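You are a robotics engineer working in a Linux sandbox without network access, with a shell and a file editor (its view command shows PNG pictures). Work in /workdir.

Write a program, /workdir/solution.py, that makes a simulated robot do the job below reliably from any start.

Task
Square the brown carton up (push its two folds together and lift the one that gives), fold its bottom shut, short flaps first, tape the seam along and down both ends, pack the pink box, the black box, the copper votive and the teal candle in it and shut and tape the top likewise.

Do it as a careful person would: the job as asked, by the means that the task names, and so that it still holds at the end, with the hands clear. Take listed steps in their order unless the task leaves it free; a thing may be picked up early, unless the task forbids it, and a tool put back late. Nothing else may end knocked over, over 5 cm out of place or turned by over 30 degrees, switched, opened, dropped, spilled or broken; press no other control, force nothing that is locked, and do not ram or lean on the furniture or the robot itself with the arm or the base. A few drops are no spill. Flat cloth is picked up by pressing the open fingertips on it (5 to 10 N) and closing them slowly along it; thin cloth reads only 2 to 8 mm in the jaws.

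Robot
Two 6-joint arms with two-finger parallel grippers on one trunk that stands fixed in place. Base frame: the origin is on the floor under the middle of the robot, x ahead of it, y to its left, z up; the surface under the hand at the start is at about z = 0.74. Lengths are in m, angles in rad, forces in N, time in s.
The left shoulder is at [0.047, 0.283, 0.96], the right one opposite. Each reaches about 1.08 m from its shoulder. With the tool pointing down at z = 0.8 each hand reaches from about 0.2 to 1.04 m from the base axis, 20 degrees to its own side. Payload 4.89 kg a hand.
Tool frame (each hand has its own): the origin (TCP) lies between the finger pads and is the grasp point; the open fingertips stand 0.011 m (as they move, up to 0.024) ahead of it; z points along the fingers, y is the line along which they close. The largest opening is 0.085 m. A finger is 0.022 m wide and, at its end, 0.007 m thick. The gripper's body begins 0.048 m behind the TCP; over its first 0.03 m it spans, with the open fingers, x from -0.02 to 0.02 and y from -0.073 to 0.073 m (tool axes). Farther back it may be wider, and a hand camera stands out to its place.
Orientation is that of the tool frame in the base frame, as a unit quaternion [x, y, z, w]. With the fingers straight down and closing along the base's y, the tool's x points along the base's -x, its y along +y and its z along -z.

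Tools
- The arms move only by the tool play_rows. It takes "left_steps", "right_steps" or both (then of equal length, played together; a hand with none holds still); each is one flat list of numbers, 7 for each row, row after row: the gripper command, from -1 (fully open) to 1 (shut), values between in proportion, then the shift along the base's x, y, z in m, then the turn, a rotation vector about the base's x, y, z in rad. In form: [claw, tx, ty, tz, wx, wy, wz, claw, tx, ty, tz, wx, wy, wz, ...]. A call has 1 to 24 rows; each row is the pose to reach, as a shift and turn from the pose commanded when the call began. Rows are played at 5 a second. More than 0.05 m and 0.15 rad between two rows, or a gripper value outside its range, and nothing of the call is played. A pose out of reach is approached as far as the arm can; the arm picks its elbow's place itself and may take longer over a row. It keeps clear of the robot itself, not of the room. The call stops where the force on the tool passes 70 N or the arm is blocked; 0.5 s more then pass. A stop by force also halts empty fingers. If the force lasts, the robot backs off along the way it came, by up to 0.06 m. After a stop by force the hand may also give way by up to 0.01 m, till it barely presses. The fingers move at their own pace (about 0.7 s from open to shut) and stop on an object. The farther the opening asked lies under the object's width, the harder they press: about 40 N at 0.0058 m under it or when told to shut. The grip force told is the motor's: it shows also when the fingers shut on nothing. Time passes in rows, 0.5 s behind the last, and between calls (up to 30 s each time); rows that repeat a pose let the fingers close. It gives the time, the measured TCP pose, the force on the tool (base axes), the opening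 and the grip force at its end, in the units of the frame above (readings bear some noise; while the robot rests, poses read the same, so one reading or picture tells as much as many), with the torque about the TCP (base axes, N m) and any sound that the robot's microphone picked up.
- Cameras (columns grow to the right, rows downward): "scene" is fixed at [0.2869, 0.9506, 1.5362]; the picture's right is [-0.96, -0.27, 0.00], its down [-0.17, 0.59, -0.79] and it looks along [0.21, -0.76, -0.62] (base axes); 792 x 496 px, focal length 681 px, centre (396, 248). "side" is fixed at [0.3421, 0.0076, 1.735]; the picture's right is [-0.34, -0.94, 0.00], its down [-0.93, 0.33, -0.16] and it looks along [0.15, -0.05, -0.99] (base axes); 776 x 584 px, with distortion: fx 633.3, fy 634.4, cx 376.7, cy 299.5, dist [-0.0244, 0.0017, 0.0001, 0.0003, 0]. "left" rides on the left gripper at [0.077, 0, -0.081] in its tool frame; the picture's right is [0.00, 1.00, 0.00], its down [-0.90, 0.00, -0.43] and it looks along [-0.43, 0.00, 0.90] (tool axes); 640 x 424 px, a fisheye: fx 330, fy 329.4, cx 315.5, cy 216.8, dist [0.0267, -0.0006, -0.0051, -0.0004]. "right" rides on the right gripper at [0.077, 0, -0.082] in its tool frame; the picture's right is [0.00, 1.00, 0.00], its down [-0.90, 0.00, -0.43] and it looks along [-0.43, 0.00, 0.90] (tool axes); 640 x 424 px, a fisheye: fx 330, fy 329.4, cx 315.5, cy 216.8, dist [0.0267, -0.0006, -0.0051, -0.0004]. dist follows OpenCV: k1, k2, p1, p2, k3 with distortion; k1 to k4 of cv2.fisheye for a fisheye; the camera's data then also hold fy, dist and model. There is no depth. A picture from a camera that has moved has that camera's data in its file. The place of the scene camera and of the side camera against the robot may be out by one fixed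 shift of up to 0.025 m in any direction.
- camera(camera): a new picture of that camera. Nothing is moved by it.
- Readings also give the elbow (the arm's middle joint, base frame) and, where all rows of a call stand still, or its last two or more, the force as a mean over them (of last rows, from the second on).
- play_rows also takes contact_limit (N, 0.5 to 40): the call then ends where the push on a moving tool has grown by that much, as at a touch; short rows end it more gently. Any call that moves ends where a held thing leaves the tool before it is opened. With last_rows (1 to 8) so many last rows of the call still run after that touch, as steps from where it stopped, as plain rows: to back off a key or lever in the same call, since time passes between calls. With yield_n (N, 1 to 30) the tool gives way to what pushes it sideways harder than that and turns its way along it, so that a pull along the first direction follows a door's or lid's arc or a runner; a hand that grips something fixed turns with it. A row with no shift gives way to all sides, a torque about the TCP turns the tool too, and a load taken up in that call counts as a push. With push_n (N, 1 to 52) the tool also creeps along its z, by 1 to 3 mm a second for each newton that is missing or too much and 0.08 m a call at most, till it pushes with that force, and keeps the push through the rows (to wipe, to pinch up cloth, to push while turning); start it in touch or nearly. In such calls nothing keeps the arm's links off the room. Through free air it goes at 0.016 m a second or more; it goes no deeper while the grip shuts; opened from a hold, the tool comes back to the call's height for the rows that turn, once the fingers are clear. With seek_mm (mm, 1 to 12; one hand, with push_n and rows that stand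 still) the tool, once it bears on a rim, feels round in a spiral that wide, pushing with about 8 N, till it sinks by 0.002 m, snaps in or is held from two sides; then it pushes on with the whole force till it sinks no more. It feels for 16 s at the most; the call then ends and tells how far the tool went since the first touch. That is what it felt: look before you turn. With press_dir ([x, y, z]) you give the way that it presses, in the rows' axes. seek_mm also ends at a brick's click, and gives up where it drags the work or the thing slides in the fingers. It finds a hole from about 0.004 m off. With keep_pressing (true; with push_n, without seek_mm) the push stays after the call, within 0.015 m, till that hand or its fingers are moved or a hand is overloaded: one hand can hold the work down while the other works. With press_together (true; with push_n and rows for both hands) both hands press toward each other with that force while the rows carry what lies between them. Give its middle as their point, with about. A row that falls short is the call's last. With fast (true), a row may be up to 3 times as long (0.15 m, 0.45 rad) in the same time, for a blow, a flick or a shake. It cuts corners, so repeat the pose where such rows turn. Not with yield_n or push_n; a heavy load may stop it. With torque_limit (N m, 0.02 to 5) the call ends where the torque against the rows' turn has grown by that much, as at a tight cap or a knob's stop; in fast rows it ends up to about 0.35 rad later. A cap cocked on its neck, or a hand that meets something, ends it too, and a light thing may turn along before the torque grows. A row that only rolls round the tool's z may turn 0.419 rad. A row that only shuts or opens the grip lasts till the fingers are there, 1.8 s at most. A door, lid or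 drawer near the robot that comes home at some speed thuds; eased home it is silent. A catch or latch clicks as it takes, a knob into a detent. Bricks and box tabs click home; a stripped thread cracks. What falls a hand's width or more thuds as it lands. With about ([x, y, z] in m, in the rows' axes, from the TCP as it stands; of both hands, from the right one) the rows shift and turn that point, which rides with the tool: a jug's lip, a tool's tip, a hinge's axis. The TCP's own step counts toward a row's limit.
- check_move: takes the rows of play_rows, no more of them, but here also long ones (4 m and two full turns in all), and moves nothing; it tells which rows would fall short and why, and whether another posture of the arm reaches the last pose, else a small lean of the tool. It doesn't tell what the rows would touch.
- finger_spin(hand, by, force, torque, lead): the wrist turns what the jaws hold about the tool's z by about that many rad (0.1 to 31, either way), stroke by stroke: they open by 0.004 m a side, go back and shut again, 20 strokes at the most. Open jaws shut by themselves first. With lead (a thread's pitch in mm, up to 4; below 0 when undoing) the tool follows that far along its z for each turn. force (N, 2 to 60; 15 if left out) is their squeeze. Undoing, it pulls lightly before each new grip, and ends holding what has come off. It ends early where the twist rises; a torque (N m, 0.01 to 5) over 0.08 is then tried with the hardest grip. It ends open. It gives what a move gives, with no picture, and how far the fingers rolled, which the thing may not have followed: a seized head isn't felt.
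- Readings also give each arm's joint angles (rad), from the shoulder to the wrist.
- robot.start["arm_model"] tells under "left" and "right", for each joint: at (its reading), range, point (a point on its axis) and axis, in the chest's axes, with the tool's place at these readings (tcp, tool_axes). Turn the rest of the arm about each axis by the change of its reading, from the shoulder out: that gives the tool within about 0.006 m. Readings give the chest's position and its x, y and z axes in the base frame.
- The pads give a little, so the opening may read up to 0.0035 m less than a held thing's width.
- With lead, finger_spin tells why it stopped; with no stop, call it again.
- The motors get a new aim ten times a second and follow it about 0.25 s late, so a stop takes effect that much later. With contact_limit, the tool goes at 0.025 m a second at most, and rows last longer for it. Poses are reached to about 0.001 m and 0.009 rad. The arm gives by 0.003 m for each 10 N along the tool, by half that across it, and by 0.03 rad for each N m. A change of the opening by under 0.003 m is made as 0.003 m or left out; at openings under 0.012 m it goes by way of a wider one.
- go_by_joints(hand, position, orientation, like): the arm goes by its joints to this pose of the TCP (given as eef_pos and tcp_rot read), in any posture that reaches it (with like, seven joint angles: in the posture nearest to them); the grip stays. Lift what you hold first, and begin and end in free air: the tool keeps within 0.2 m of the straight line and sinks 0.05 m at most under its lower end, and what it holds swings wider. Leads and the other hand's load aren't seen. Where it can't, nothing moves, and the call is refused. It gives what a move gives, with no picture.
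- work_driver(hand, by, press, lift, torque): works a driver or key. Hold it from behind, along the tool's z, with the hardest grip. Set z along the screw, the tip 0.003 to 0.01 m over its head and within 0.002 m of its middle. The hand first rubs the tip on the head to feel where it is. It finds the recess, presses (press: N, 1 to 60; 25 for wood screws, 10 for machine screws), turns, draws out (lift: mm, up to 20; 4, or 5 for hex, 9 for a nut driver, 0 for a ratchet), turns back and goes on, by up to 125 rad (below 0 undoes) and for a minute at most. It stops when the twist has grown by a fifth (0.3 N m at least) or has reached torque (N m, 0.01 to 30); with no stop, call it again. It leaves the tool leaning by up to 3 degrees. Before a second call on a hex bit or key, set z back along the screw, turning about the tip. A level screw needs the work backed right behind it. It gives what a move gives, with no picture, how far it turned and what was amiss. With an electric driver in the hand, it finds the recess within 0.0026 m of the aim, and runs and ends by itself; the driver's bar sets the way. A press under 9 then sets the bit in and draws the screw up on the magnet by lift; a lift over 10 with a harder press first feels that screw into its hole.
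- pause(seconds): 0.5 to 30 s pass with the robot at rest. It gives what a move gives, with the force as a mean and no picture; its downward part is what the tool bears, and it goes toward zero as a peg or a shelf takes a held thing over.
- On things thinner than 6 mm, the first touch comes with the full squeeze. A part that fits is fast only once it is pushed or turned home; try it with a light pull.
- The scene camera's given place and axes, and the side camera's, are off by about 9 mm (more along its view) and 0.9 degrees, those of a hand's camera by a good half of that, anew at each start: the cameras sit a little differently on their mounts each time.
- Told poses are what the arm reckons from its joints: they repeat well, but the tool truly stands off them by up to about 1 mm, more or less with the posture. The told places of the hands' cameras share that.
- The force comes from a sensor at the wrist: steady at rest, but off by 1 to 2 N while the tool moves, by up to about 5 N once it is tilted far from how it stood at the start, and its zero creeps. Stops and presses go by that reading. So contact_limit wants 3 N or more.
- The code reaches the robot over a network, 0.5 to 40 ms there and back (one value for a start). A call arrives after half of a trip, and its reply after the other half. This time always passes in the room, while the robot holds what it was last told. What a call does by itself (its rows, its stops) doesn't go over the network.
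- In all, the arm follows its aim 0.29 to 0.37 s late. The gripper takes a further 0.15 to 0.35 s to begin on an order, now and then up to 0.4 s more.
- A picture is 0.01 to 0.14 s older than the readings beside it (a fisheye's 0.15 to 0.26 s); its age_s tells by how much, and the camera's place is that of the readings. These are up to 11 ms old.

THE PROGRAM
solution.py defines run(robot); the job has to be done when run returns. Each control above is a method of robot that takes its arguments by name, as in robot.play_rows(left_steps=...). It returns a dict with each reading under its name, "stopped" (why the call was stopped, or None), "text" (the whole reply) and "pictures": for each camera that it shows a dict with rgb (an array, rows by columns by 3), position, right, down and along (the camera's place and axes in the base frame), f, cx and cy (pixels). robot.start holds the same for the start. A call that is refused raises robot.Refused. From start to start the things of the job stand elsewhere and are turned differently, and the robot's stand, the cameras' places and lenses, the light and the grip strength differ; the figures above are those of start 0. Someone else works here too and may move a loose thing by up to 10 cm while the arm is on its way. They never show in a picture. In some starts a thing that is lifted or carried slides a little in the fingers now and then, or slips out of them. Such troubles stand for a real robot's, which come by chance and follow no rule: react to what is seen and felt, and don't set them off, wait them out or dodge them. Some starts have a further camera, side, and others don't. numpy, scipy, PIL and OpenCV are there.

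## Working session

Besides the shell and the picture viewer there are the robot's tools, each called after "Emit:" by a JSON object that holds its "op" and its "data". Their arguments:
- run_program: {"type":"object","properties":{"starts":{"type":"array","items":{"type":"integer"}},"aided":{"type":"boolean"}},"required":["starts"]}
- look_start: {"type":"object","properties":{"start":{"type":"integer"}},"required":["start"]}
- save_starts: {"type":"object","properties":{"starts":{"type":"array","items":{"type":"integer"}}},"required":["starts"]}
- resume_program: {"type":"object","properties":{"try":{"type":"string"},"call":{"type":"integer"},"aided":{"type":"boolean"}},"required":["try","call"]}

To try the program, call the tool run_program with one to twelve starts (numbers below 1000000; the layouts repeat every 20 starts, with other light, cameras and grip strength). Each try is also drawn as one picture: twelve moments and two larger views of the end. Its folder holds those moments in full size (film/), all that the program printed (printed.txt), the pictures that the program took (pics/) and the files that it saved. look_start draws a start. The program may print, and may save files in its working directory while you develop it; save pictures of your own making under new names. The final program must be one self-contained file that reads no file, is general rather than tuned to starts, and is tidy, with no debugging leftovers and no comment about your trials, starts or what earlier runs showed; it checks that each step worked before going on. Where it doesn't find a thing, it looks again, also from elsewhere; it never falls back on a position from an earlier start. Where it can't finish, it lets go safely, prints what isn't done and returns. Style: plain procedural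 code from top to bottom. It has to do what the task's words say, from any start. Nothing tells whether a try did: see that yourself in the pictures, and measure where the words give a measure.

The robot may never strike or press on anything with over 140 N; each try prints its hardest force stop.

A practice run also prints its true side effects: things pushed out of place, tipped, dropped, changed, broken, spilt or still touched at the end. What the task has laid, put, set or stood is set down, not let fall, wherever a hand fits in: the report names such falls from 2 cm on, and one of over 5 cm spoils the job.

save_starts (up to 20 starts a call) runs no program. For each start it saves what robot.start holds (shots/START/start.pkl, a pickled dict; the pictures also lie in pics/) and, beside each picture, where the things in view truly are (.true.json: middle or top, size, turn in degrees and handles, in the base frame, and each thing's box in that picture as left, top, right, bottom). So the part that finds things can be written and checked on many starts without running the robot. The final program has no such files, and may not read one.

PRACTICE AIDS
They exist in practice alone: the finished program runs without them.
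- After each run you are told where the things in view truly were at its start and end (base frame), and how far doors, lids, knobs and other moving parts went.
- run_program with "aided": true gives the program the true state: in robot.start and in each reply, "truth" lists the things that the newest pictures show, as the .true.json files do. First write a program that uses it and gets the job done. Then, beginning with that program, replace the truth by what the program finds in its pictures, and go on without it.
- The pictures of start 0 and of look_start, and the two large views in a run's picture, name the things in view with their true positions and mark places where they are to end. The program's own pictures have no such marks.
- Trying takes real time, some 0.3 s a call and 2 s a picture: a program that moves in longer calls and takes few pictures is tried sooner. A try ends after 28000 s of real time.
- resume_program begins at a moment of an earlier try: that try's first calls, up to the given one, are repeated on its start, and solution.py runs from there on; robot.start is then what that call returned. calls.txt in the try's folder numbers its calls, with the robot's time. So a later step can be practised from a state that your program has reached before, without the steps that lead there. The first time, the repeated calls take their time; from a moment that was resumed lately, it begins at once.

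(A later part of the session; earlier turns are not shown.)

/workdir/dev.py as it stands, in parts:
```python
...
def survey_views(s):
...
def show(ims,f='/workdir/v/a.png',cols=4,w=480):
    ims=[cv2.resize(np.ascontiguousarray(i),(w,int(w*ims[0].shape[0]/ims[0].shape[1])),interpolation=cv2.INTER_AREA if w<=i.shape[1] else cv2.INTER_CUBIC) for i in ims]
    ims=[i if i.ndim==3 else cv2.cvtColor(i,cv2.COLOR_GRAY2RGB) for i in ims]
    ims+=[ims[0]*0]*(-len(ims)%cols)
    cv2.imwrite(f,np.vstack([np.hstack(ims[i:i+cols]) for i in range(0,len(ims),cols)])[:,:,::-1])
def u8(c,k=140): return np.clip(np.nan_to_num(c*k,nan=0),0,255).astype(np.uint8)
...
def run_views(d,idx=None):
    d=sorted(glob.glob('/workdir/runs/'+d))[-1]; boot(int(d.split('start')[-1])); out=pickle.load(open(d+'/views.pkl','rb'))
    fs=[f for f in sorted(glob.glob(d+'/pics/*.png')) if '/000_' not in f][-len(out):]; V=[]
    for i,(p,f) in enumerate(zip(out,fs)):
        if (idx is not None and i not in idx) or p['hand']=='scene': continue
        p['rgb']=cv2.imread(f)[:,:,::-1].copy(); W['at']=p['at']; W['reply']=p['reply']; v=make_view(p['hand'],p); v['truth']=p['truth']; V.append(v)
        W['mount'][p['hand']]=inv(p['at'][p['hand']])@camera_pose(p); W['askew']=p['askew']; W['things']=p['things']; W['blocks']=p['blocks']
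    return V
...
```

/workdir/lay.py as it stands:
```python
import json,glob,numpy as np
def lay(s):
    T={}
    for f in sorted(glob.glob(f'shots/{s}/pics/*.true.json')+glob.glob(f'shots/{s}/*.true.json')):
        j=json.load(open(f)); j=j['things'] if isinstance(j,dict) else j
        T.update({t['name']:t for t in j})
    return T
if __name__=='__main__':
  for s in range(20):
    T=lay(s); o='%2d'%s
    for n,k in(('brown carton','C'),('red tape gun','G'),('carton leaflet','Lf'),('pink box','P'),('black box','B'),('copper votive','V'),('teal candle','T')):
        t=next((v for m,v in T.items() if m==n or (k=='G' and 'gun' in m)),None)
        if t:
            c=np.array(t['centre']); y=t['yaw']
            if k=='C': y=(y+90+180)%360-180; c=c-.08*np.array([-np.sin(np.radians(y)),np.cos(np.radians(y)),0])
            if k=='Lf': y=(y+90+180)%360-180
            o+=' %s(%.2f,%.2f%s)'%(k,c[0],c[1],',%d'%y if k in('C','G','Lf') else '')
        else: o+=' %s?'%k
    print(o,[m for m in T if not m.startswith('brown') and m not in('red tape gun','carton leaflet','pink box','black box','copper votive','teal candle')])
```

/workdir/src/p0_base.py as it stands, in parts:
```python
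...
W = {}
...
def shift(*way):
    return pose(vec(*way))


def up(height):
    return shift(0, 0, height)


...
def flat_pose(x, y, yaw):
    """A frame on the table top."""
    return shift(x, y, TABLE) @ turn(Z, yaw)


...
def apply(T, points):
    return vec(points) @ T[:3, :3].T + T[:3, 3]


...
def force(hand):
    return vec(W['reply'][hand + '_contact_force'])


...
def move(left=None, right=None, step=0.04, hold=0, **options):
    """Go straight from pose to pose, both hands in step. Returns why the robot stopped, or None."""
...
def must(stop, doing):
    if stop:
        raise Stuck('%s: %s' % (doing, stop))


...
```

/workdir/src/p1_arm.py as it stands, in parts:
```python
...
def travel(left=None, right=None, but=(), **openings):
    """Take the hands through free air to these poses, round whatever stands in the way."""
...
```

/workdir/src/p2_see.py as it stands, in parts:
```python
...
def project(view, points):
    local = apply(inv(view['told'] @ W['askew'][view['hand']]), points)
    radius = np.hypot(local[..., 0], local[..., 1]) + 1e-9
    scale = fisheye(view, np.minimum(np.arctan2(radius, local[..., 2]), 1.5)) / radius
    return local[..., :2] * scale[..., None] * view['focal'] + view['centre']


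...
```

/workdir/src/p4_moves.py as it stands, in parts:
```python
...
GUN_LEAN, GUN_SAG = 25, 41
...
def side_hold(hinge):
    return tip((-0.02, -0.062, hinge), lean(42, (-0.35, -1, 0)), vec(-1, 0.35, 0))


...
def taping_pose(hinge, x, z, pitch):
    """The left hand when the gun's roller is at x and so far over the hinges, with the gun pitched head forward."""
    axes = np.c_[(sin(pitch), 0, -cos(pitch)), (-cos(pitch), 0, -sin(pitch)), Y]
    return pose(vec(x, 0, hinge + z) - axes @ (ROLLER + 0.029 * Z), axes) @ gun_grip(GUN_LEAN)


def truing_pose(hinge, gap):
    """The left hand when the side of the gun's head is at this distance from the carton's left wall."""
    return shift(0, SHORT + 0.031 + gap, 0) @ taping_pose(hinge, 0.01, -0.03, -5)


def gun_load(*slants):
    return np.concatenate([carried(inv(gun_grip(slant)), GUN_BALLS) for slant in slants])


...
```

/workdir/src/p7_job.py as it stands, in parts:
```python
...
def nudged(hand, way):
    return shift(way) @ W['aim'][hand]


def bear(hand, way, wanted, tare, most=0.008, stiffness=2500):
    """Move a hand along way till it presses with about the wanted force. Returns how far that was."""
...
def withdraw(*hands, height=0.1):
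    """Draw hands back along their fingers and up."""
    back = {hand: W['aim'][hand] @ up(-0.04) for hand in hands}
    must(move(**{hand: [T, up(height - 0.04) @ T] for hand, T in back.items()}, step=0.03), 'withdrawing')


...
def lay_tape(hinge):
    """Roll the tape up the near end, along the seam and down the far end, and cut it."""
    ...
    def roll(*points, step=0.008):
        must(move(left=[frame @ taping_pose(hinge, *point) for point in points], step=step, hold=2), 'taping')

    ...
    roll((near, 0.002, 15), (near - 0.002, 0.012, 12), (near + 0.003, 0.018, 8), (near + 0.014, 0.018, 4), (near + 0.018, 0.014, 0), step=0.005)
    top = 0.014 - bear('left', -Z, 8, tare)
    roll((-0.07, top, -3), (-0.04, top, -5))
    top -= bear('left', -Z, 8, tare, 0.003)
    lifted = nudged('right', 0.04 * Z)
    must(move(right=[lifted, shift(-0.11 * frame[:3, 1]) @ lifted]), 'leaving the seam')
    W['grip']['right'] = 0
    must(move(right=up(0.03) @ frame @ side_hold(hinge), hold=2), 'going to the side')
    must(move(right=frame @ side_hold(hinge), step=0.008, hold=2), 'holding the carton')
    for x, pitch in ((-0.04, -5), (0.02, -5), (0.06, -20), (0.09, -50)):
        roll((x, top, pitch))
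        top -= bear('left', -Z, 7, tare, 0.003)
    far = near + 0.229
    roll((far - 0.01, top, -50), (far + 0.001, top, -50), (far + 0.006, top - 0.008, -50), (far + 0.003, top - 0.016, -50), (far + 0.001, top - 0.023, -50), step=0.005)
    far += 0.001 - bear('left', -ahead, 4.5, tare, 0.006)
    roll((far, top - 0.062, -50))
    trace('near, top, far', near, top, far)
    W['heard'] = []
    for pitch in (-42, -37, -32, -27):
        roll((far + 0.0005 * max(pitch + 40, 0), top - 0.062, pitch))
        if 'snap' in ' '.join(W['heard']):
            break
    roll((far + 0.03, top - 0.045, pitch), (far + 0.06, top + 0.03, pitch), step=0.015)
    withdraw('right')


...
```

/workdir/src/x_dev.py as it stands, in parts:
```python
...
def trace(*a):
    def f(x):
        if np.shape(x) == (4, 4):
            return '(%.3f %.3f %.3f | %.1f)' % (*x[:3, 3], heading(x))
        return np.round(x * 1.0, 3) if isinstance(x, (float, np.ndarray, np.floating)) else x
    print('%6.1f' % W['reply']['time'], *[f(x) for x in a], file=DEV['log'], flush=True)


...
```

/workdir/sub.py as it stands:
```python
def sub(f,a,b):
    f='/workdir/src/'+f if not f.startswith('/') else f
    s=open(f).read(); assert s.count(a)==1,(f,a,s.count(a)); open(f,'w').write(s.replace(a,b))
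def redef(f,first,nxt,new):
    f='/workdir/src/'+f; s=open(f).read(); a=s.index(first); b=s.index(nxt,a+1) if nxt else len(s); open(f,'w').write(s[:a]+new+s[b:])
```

View /workdir/v/a.png

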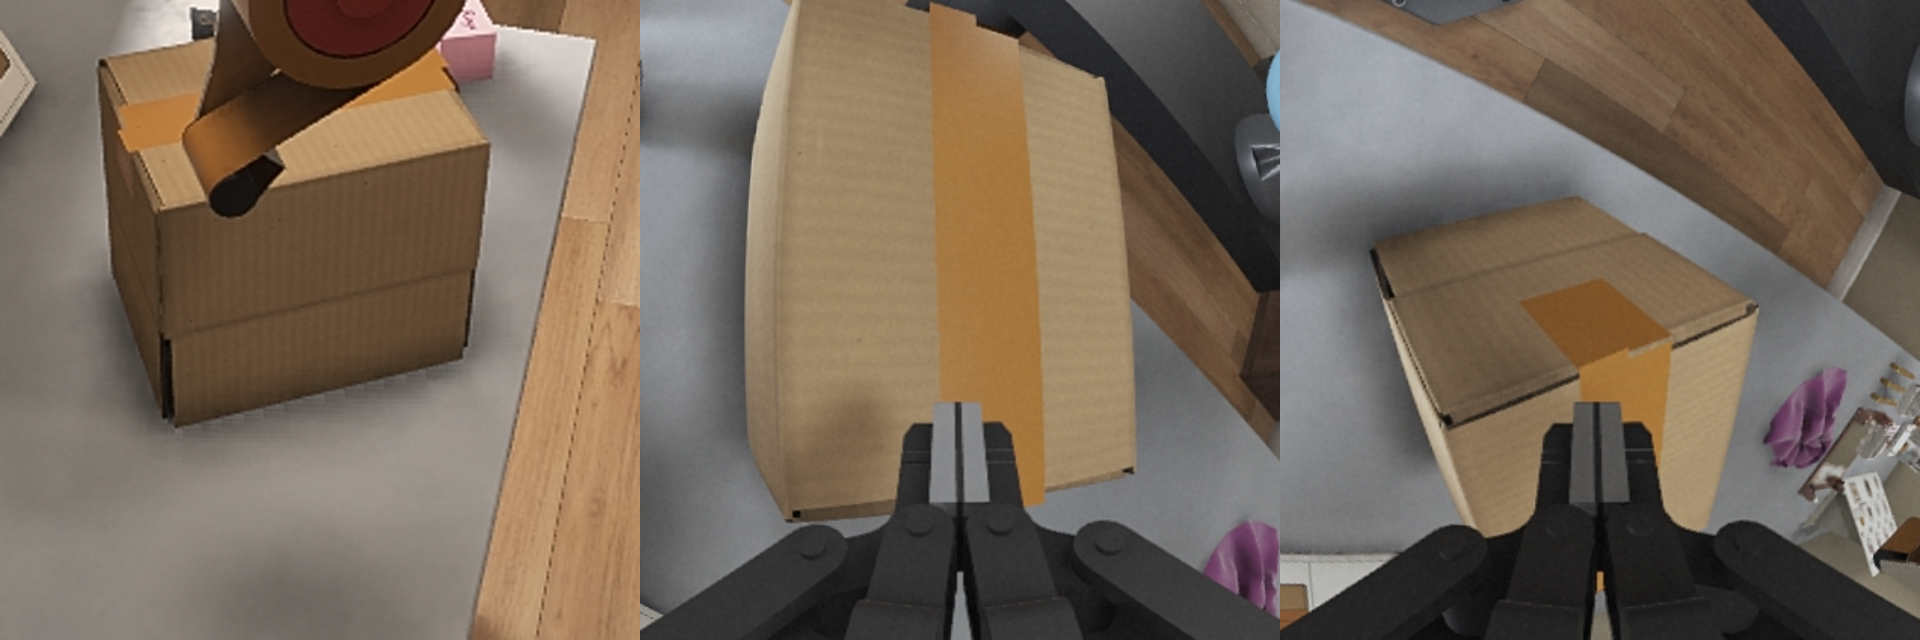

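```bash
cd /workdir && cat > /tmp/a.py <<'EOF'
exec(open('/workdir/dev.py').read())
V=run_views('033_start17',[1,44])
G=flat_pose(0.547,0.4035,5.5)
V2,_=survey_views(17)
out=[]
for v in [V[0]]+[x for x in V2 if x['hand']=='left'][:3:2]:
    xs=np.arange(0.05,0.2,0.00025); ys=np.arange(0.04,-0.1,-0.00025)
    P=np.stack(np.meshgrid(xs,ys,[0.054]),-1).reshape(-1,3)
    uv=project(v,apply(G,P)).reshape(len(ys),len(xs),2).astype(np.float32)
    im=cv2.remap(u8(v['colours'],170),uv[...,0],uv[...,1],cv2.INTER_CUBIC)
    for x in np.arange(0.06,0.2,0.02): cv2.line(im,(int((x-.05)/.00025),0),(int((x-.05)/.00025),12),(0,255,0))
    cv2.circle(im,(int((.1415-.05)/.00025),int((.04+.0505)/.00025)),44,(0,255,0),1)
    out.append(im)
show(out,cols=3,w=600)
EOF
grep -n "def make_view" -A22 src/p2_see.py; sed -i "s/x\['hand'\]=='left'/True/; s/\[:3:2\]/[0:5:4]/" /tmp/a.py; python3 /tmp/a.py
```

```text
42:def make_view(hand, picture):
43-    """A picture with its colours balanced on the grey table, and nan where the robot is in the way."""
44-    view = {'hand': hand, 'told': camera_pose(picture), 'dist': picture['dist'], 'raw': picture['rgb'],
45-            'focal': vec(picture['f'], picture['fy']), 'centre': vec(picture['cx'], picture['cy'])}
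46-    hidden = (cv2.blur(picture['rgb'].max(2), (5, 5)) < 3).astype(np.uint8)
47-    for other in HANDS:
48-        for ball in arm_balls(other, solve_joints(other, W['at'][other]), opening(other)):
49-            local = apply(inv(view['told']), ball[:3])
50-            if local[2] > max(ball[3], 0.2 * norm(local)):
51-                size = 1.15 * np.arcsin(ball[3] / norm(local)) * picture['f'] + 14
52-                cv2.circle(hidden, project(view, ball[:3]).astype(int), int(size), 1, -1)
53-    colours = cv2.GaussianBlur(picture['rgb'].astype(np.float32), (0, 0), 0.6) + 1
54-    colours[hidden > 0] = np.nan
55-    seen = colours[::3, ::3].reshape(-1, 3)
56-    seen = seen[(seen[:, 1] > 70) & (seen.max(1) < 235)]
57-    tints = np.log(seen / seen[:, 1:2])
58-    tint = np.zeros(3)
59-    for width in (0.2, 0.12, 0.08, 0.05):
60-        near = norm(tints - tint, axis=1) < width
61-        tint = np.median(tints[near], 0) if near.sum() > 200 else tint
62-    level = np.median(seen[near, 1]) if near.sum() > 200 else 140
63-    view['colours'] = (colours / np.exp(tint) / level).astype(np.float32)
64-    return view
```

View /workdir/v/a.png

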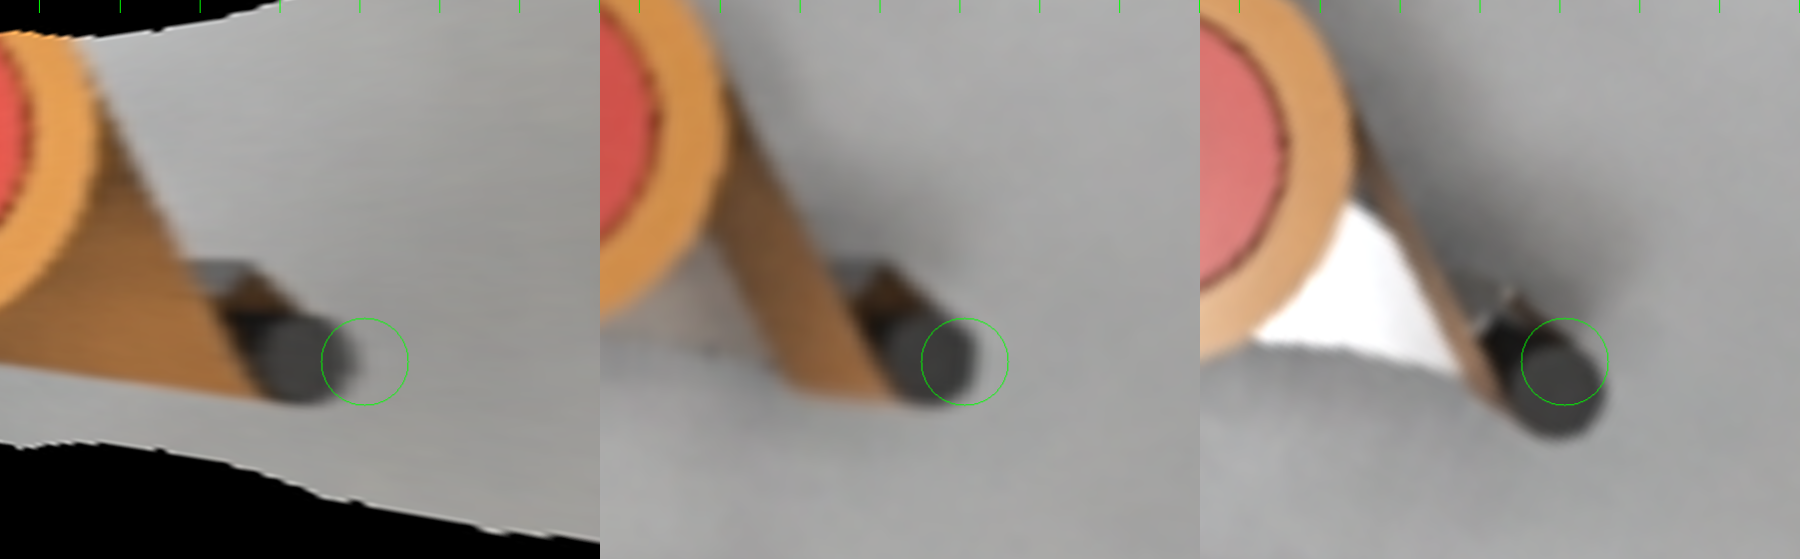

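```bash
cd /workdir && cat > /tmp/e.py <<'EOF'
from sub import *
sub('p7_job.py', '''    far = near + 0.229
    roll((far - 0.01, top, -50), (far + 0.001, top, -50), (far + 0.006, top - 0.008, -50), (far + 0.003, top - 0.016, -50), (far + 0.001, top - 0.023, -50), step=0.005)
    far += 0.001 - bear('left', -ahead, 4.5, tare, 0.006)
    roll((far, top - 0.062, -50))
''', '''    for far in near + np.arange(0.224, 0.25, 0.003):
        roll((far, top, -50), step=0.005)
        if (force('left') - tare)[2] < 2:
            break
    roll((far + 0.001, top - 0.007, -50), step=0.005)
    far += 0.001 - bear('left', -ahead, 6.5, tare, 0.014, 800)
    roll((far, top - 0.025, -50), step=0.005)
    roll((far, top - 0.04, -50), step=0.005)
    roll((far, top - 0.055, -50), step=0.005)
''')
sub('p7_job.py', "top - 0.062, pitch))", "top - 0.055, pitch))")
sub('p7_job.py', "move(right=frame @ side_hold(hinge), step=0.008, hold=2)", "move(right=up(-0.002) @ frame @ side_hold(hinge), step=0.008, hold=2)")
EOF
python3 /tmp/e.py && ./mk 6 033_start17 5
```

```text
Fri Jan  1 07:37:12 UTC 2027
resume 033_start17 call ['87', '148.2', 's', 'play_rows']
```

Emit:
{"op": "resume_program", "data": {"try": "033_start17", "call": 87, "aided": true}}

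```text
start 17: the program ran to its end; ended at 239 s after 44 calls; force stops 0; side effects: none; picture: runs/034_start17/film.png
truly, at the start (base frame, m): brown carton middle [0.572, 0.183, 0.742], turned -89.0 degrees; pink box middle [0.569, -0.149, 0.763], turned -9.0 degrees; brown carton inside top [0.527, 0.182, 0.823], turned -89.0 degrees; black box middle [0.55, -0.246, 0.757], turned -49.0 degrees; copper votive middle [0.395, -0.101, 0.771], turned 59.0 degrees; teal candle middle [0.367, -0.264, 0.773], turned 177.0 degrees; red tape gun middle [0.547, 0.402, 0.769], turned 5.0 degrees; video lamp switch middle [0.75, -0.502, 1.033], slid to 0.008 (shut 0.0, open 0.008); brown carton left top flap middle [0.659, 0.21, 0.748], turned to 0.0 degrees (shut 90.0, open 0.0); brown carton left wall middle [0.571, 0.209, 0.748], turned to 2.0 degrees (shut 90.0, open 0.0); brown carton right top flap middle [0.663, 0.0, 0.745], turned to -0.0 degrees (shut 90.0, open 0.0); brown carton right wall middle [0.576, -0.002, 0.745], turned to 2.0 degrees (shut 90.0, open 0.0); carton leaflet middle [0.851, -0.006, 0.873], turned -92.0 degrees; brown carton front top flap middle [0.663, 0.185, 0.742], turned to 0.0 degrees (shut 90.0, open 0.0); brown carton back top flap middle [0.667, 0.026, 0.751], turned to 0.0 degrees (shut 90.0, open 0.0); brown carton back wall middle [0.575, 0.024, 0.751], turned to 178.0 degrees (shut 90.0, open 0.0)
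truly, at the end (base frame, m): brown carton middle [0.495, 0.151, 0.871], turned -159.0 degrees; pink box middle [0.569, -0.149, 0.763], turned -9.0 degrees; brown carton inside top [0.525, 0.075, 0.916], turned -159.0 degrees; black box middle [0.55, -0.246, 0.757], turned -49.0 degrees; copper votive middle [0.395, -0.101, 0.771], turned 59.0 degrees; teal candle middle [0.367, -0.264, 0.773], turned 177.0 degrees; brown carton front bottom flap middle [0.51, 0.113, 0.922], turned to 89.9 degrees (shut 90.0, open 0.0); brown carton right bottom flap middle [0.461, 0.048, 0.918], turned to 89.9 degrees (shut 90.0, open 0.0); brown carton back bottom flap middle [0.534, 0.034, 0.922], turned to 90.2 degrees (shut 90.0, open 0.0); brown carton left bottom flap middle [0.583, 0.099, 0.918], turned to 89.9 degrees (shut 90.0, open 0.0); brown carton right wall middle [0.422, 0.035, 0.871], turned to 87.6 degrees (shut 90.0, open 0.0); brown carton back wall middle [0.549, -0.004, 0.871], turned to 92.4 degrees (shut 90.0, open 0.0); brown carton left wall middle [0.621, 0.112, 0.871], turned to 87.6 degrees (shut 90.0, open 0.0); brown carton front top flap middle [0.495, 0.15, 0.78], turned to 1.3 degrees (shut 90.0, open 0.0); brown carton right top flap middle [0.422, 0.035, 0.784], turned to -0.0 degrees (shut 90.0, open 0.0); brown carton back top flap middle [0.548, -0.003, 0.78], turned to 1.8 degrees (shut 90.0, open 0.0)
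truly, parts that move: video lamp switch slides from 0 (shut) to 8 (open) mm: 8 at the start, 8 to 8 on the way, 8 at the end; brown carton left top flap turns from 90 (shut) to 0 (open) degrees: 0 at the start, 0 to 0 on the way, 0 at the end; brown carton left wall turns from 90 (shut) to 0 (open) degrees: 2 at the start, 2 to 87.6 on the way, 87.6 at the end; brown carton right top flap turns from 90 (shut) to 0 (open) degrees: -0 at the start, -0 to -0 on the way, -0 at the end; brown carton right wall turns from 90 (shut) to 0 (open) degrees: 2 at the start, 2 to 87.6 on the way, 87.6 at the end; brown carton front top flap turns from 90 (shut) to 0 (open) degrees: 0 at the start, 0 to 3.3 on the way, 1.3 at the end; brown carton back top flap turns from 90 (shut) to 0 (open) degrees: 0 at the start, 0 to 1.8 on the way, 1.8 at the end; brown carton back wall turns from 90 (shut) to 0 (open) degrees: 178 at the start, 92.4 to 178 on the way, 92.4 at the end
done 6 t=239
```

```bash
cd /workdir && ./lg 034_start17 5 6 | cut -c1-200 | sed 's/>>.*90 //' | tail -32; cat > last.py <<'EOF'
import cv2,glob,numpy as np,sys
d=glob.glob('/workdir/runs/'+sys.argv[1]+'*')[0]
f=sorted(glob.glob(d+'/pics/*scene.png'))[-1]
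cv2.imwrite('/workdir/v/a.png',cv2.resize(cv2.imread(f)[170:430,290:570],None,fx=2.5,fy=2.5,interpolation=cv2.INTER_CUBIC))
EOF
python3 last.py 034
```

```text
 183.6 l[472,56,1130] F0,1,-3 o22g26 r[599,56,979] F0,1,0 o60 @ 3 (right hand): the held thing left the tool
 184.6 r[621,-2,979] F1,1,-1 o60
 187.1 l[472,56,1130] F0,1,-1 o22g25 r[528,-5,970] F0,1,0 o0
 188.9 r[528,-5,944] F-2,1,16 o0
 190.2 
 191.4 l[472,57,1130] F-1,1,3 o22g26 
 194.0 l[528,78,1130] F-1,1,4 o22g25 heard: rip
 197.5 l[612,110,1127] F-1,0,4 o22g25 heard: rip,rip,rip
 201.9 l[727,155,1082] F0,0,1 o22g25 heard: rip
 203.2 
 204.4 l[726,154,1081] F0,1,3 o22g25 
 206.5 l[747,163,1080] F0,1,-4 o22g25 heard: rip
 207.9 l[749,163,1072] F2,2,-4 o22g25 
 209.2 l[745,163,1073] F5,2,-4 o22g26 heard: rip
 211.0 l[745,162,1055] F4,2,-4 o22g26 heard: rip
 212.7 l[745,163,1040] F4,2,-3 o22g26 
 214.3 l[745,162,1025] F4,3,-3 o22g25 heard: rip
 214.3 near,top,far -0.112 0.005 0.108
 216.2 l[724,154,1040] F4,3,-4 o22g26 heard: snap
 219.0 l[779,175,1126] F0,1,-4 o22g25 
 220.4 r[528,-32,1028] F1,2,0 o0
 220.4 ===== 6 return
 224.1 l[640,271,1074] F0,1,-4 o22g25 
 227.3 l[498,382,942] F0,-1,-3 o22g25 
 230.5 l[498,381,789] F0,0,-3 o22g26 
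 232.0 l[498,381,778] F0,0,-1 o22g25 @ 1 (left hand): TOUCH
 234.0 l[498,381,778] F0,-1,1 o61 
 235.5 l[480,379,874] F0,0,0 o61 
 238.6 l[460,186,1129] F0,0,0 o61 r[460,-34,1129] F0,0,0 o0
238.6 pic 0 left [0.495,0.151,0.871] -159.0 90 bbf=90 fbf=89 ftf=1 lbf=89 lw=87 rbf=89
238.6 pic 1 right [0.495,0.151,0.871] -159.0 90 bbf=90 btf=1 fbf=89 ftf=1 lbf=89 lw=87 rbf=89
 238.6 bottom shut [ 0.522 0.075 21.662 3.15 90. 90. 90.001 89.846] 0.61 0.702
```

View /workdir/v/a.png

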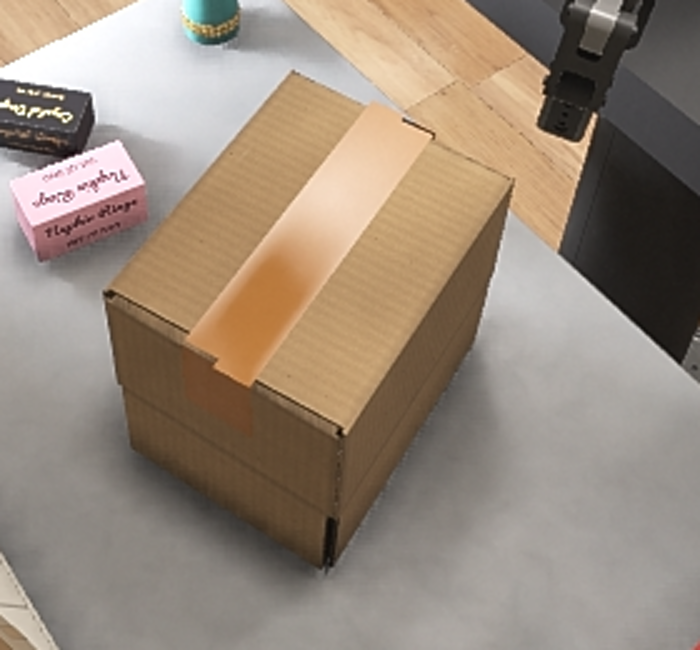

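```bash
cd /workdir && cat > /tmp/e.py <<'EOF'
from sub import *
redef('p7_job.py', 'def lay_tape', 'def shut_and_tape', '''def lay_tape(hinge):
    """Roll the tape up the near end, along the seam and down the far end, and cut it."""
    frame = W['things']['carton']
    ahead = frame[:3, 0]

    def roll(*points, step=0.006):
        must(move(left=[frame @ taping_pose(hinge, *point) for point in points], step=step, hold=2), 'taping')

    travel(left=frame @ truing_pose(hinge, 0.07))
    must(move(left=frame @ truing_pose(hinge, 0), step=0.01, hold=2), 'truing the tape gun')
    must(move(left=frame @ up(0.06) @ truing_pose(hinge, 0.025), step=0.025), 'leaving the wall')
    W['load']['left'] = gun_load(GUN_LEAN)
    travel(left=frame @ taping_pose(hinge, -0.145, 0.01, 15))
    roll((-0.135, -0.047, 15), step=0.015)
    tare = force('left')
    roll((-0.118, -0.047, 15))
    near = -0.118 + bear('left', ahead, 6.5, tare, 0.016, 800)
    for top in np.arange(0.002, 0.022, 0.0025):
        roll((near, top, 15))
        if (tare - force('left')) @ ahead < 2:
            break
    for x, pitch in ((near + 0.008, 8), (near + 0.022, 0), (-0.04, -5)):
        roll((x, top, pitch))
        top -= bear('left', -Z, 8, tare, 0.005)
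    W['grip']['right'] = 0.066
    lifted = nudged('right', 0.04 * Z)
    must(move(right=[lifted, shift(-0.11 * frame[:3, 1]) @ lifted]), 'leaving the seam')
    W['grip']['right'] = 0
    must(move(right=up(0.03) @ frame @ side_hold(hinge), hold=2), 'going to the side')
    must(move(right=up(-0.003) @ frame @ side_hold(hinge), step=0.008, hold=2), 'holding the carton')
    for x, pitch in ((-0.04, -5), (0.02, -5), (0.06, -20), (0.075, -35), (0.09, -50)):
        roll((x, top, pitch), step=0.008)
        top -= bear('left', -Z, 7.5, tare, 0.004, 2500 + 28 * pitch)
    for far in near + np.arange(0.224, 0.25, 0.003):
        roll((far, top, -50))
        if (force('left') - tare)[2] < 2:
            break
    roll((far, top - 0.006, -50))
    far -= bear('left', -ahead, 6.5, tare, 0.014, 800)
    roll((far, top - 0.055, -50))
    trace('near, top, far', near, top, far)
    W['heard'] = []
    for pitch in (-42, -37, -32, -27):
        roll((far + 0.0005 * max(pitch + 40, 0), top - 0.055, pitch))
        if 'snap' in ' '.join(W['heard']):
            break
    roll((far + 0.03, top - 0.045, pitch), (far + 0.06, top + 0.03, pitch), step=0.015)
    withdraw('right')


''')
EOF
python3 /tmp/e.py && ./mk 13 033_start17 5
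```

```text
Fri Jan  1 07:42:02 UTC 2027
resume 033_start17 call ['87', '148.2', 's', 'play_rows']
```

Emit:
{"op": "resume_program", "data": {"try": "033_start17", "call": 87, "aided": true}}

```text
start 17: the program ran to its end; ended at 683 s after 251 calls; force stops 0; side effects: none; picture: runs/035_start17/film.png
truly, at the start (base frame, m): brown carton middle [0.572, 0.183, 0.742], turned -89.0 degrees; pink box middle [0.569, -0.149, 0.763], turned -9.0 degrees; brown carton inside top [0.527, 0.182, 0.823], turned -89.0 degrees; black box middle [0.55, -0.246, 0.757], turned -49.0 degrees; copper votive middle [0.395, -0.101, 0.771], turned 59.0 degrees; teal candle middle [0.367, -0.264, 0.773], turned 177.0 degrees; red tape gun middle [0.547, 0.402, 0.769], turned 5.0 degrees; video lamp switch middle [0.75, -0.502, 1.033], slid to 0.008 (shut 0.0, open 0.008); brown carton left top flap middle [0.659, 0.21, 0.748], turned to 0.0 degrees (shut 90.0, open 0.0); brown carton left wall middle [0.571, 0.209, 0.748], turned to 2.0 degrees (shut 90.0, open 0.0); brown carton right top flap middle [0.663, 0.0, 0.745], turned to -0.0 degrees (shut 90.0, open 0.0); brown carton right wall middle [0.576, -0.002, 0.745], turned to 2.0 degrees (shut 90.0, open 0.0); carton leaflet middle [0.851, -0.006, 0.873], turned -92.0 degrees; brown carton front top flap middle [0.663, 0.185, 0.742], turned to 0.0 degrees (shut 90.0, open 0.0); brown carton back top flap middle [0.667, 0.026, 0.751], turned to 0.0 degrees (shut 90.0, open 0.0); brown carton back wall middle [0.575, 0.024, 0.751], turned to 178.0 degrees (shut 90.0, open 0.0)
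truly, at the end (base frame, m): brown carton middle [0.701, 0.247, 0.792], turned -2.0 degrees; pink box middle [0.737, 0.191, 0.77], turned 89.0 degrees; black box middle [0.662, 0.136, 0.764], turned -91.0 degrees; copper votive middle [0.735, 0.115, 0.778], turned -61.0 degrees; teal candle middle [0.66, 0.213, 0.78], turned -93.0 degrees; brown carton left top flap middle [0.632, 0.167, 0.839], turned to 89.7 degrees (shut 90.0, open 0.0); brown carton left wall middle [0.591, 0.168, 0.792], turned to 89.8 degrees (shut 90.0, open 0.0); brown carton front top flap middle [0.699, 0.206, 0.844], turned to 89.2 degrees (shut 90.0, open 0.0); brown carton back top flap middle [0.697, 0.124, 0.843], turned to 90.0 degrees (shut 90.0, open 0.0); brown carton left bottom flap middle [0.632, 0.167, 0.745], turned to 89.7 degrees (shut 90.0, open 0.0); brown carton right top flap middle [0.764, 0.163, 0.839], turned to 89.7 degrees (shut 90.0, open 0.0); red tape gun middle [0.521, 0.389, 0.769], turned 2.0 degrees; brown carton back wall middle [0.696, 0.083, 0.792], turned to 90.2 degrees (shut 90.0, open 0.0)
truly, parts that move: video lamp switch slides from 0 (shut) to 8 (open) mm: 8 at the start, 8 to 8 on the way, 8 at the end; brown carton left top flap turns from 90 (shut) to 0 (open) degrees: 0 at the start, -47.9 to 90.6 on the way, 89.7 at the end; brown carton left wall turns from 90 (shut) to 0 (open) degrees: 2 at the start, 2 to 90.6 on the way, 89.8 at the end; brown carton right top flap turns from 90 (shut) to 0 (open) degrees: -0 at the start, -45.9 to 90 on the way, 89.7 at the end; brown carton right wall turns from 90 (shut) to 0 (open) degrees: 2 at the start, 2 to 90.6 on the way, 89.8 at the end; brown carton front top flap turns from 90 (shut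) to 0 (open) degrees: 0 at the start, -40.4 to 90.3 on the way, 89.2 at the end; brown carton back top flap turns from 90 (shut) to 0 (open) degrees: 0 at the start, -51.7 to 90 on the way, 90 at the end; brown carton back wall turns from 90 (shut) to 0 (open) degrees: 178 at the start, 89.4 to 178 on the way, 90.2 at the end
done 13 t=683
```

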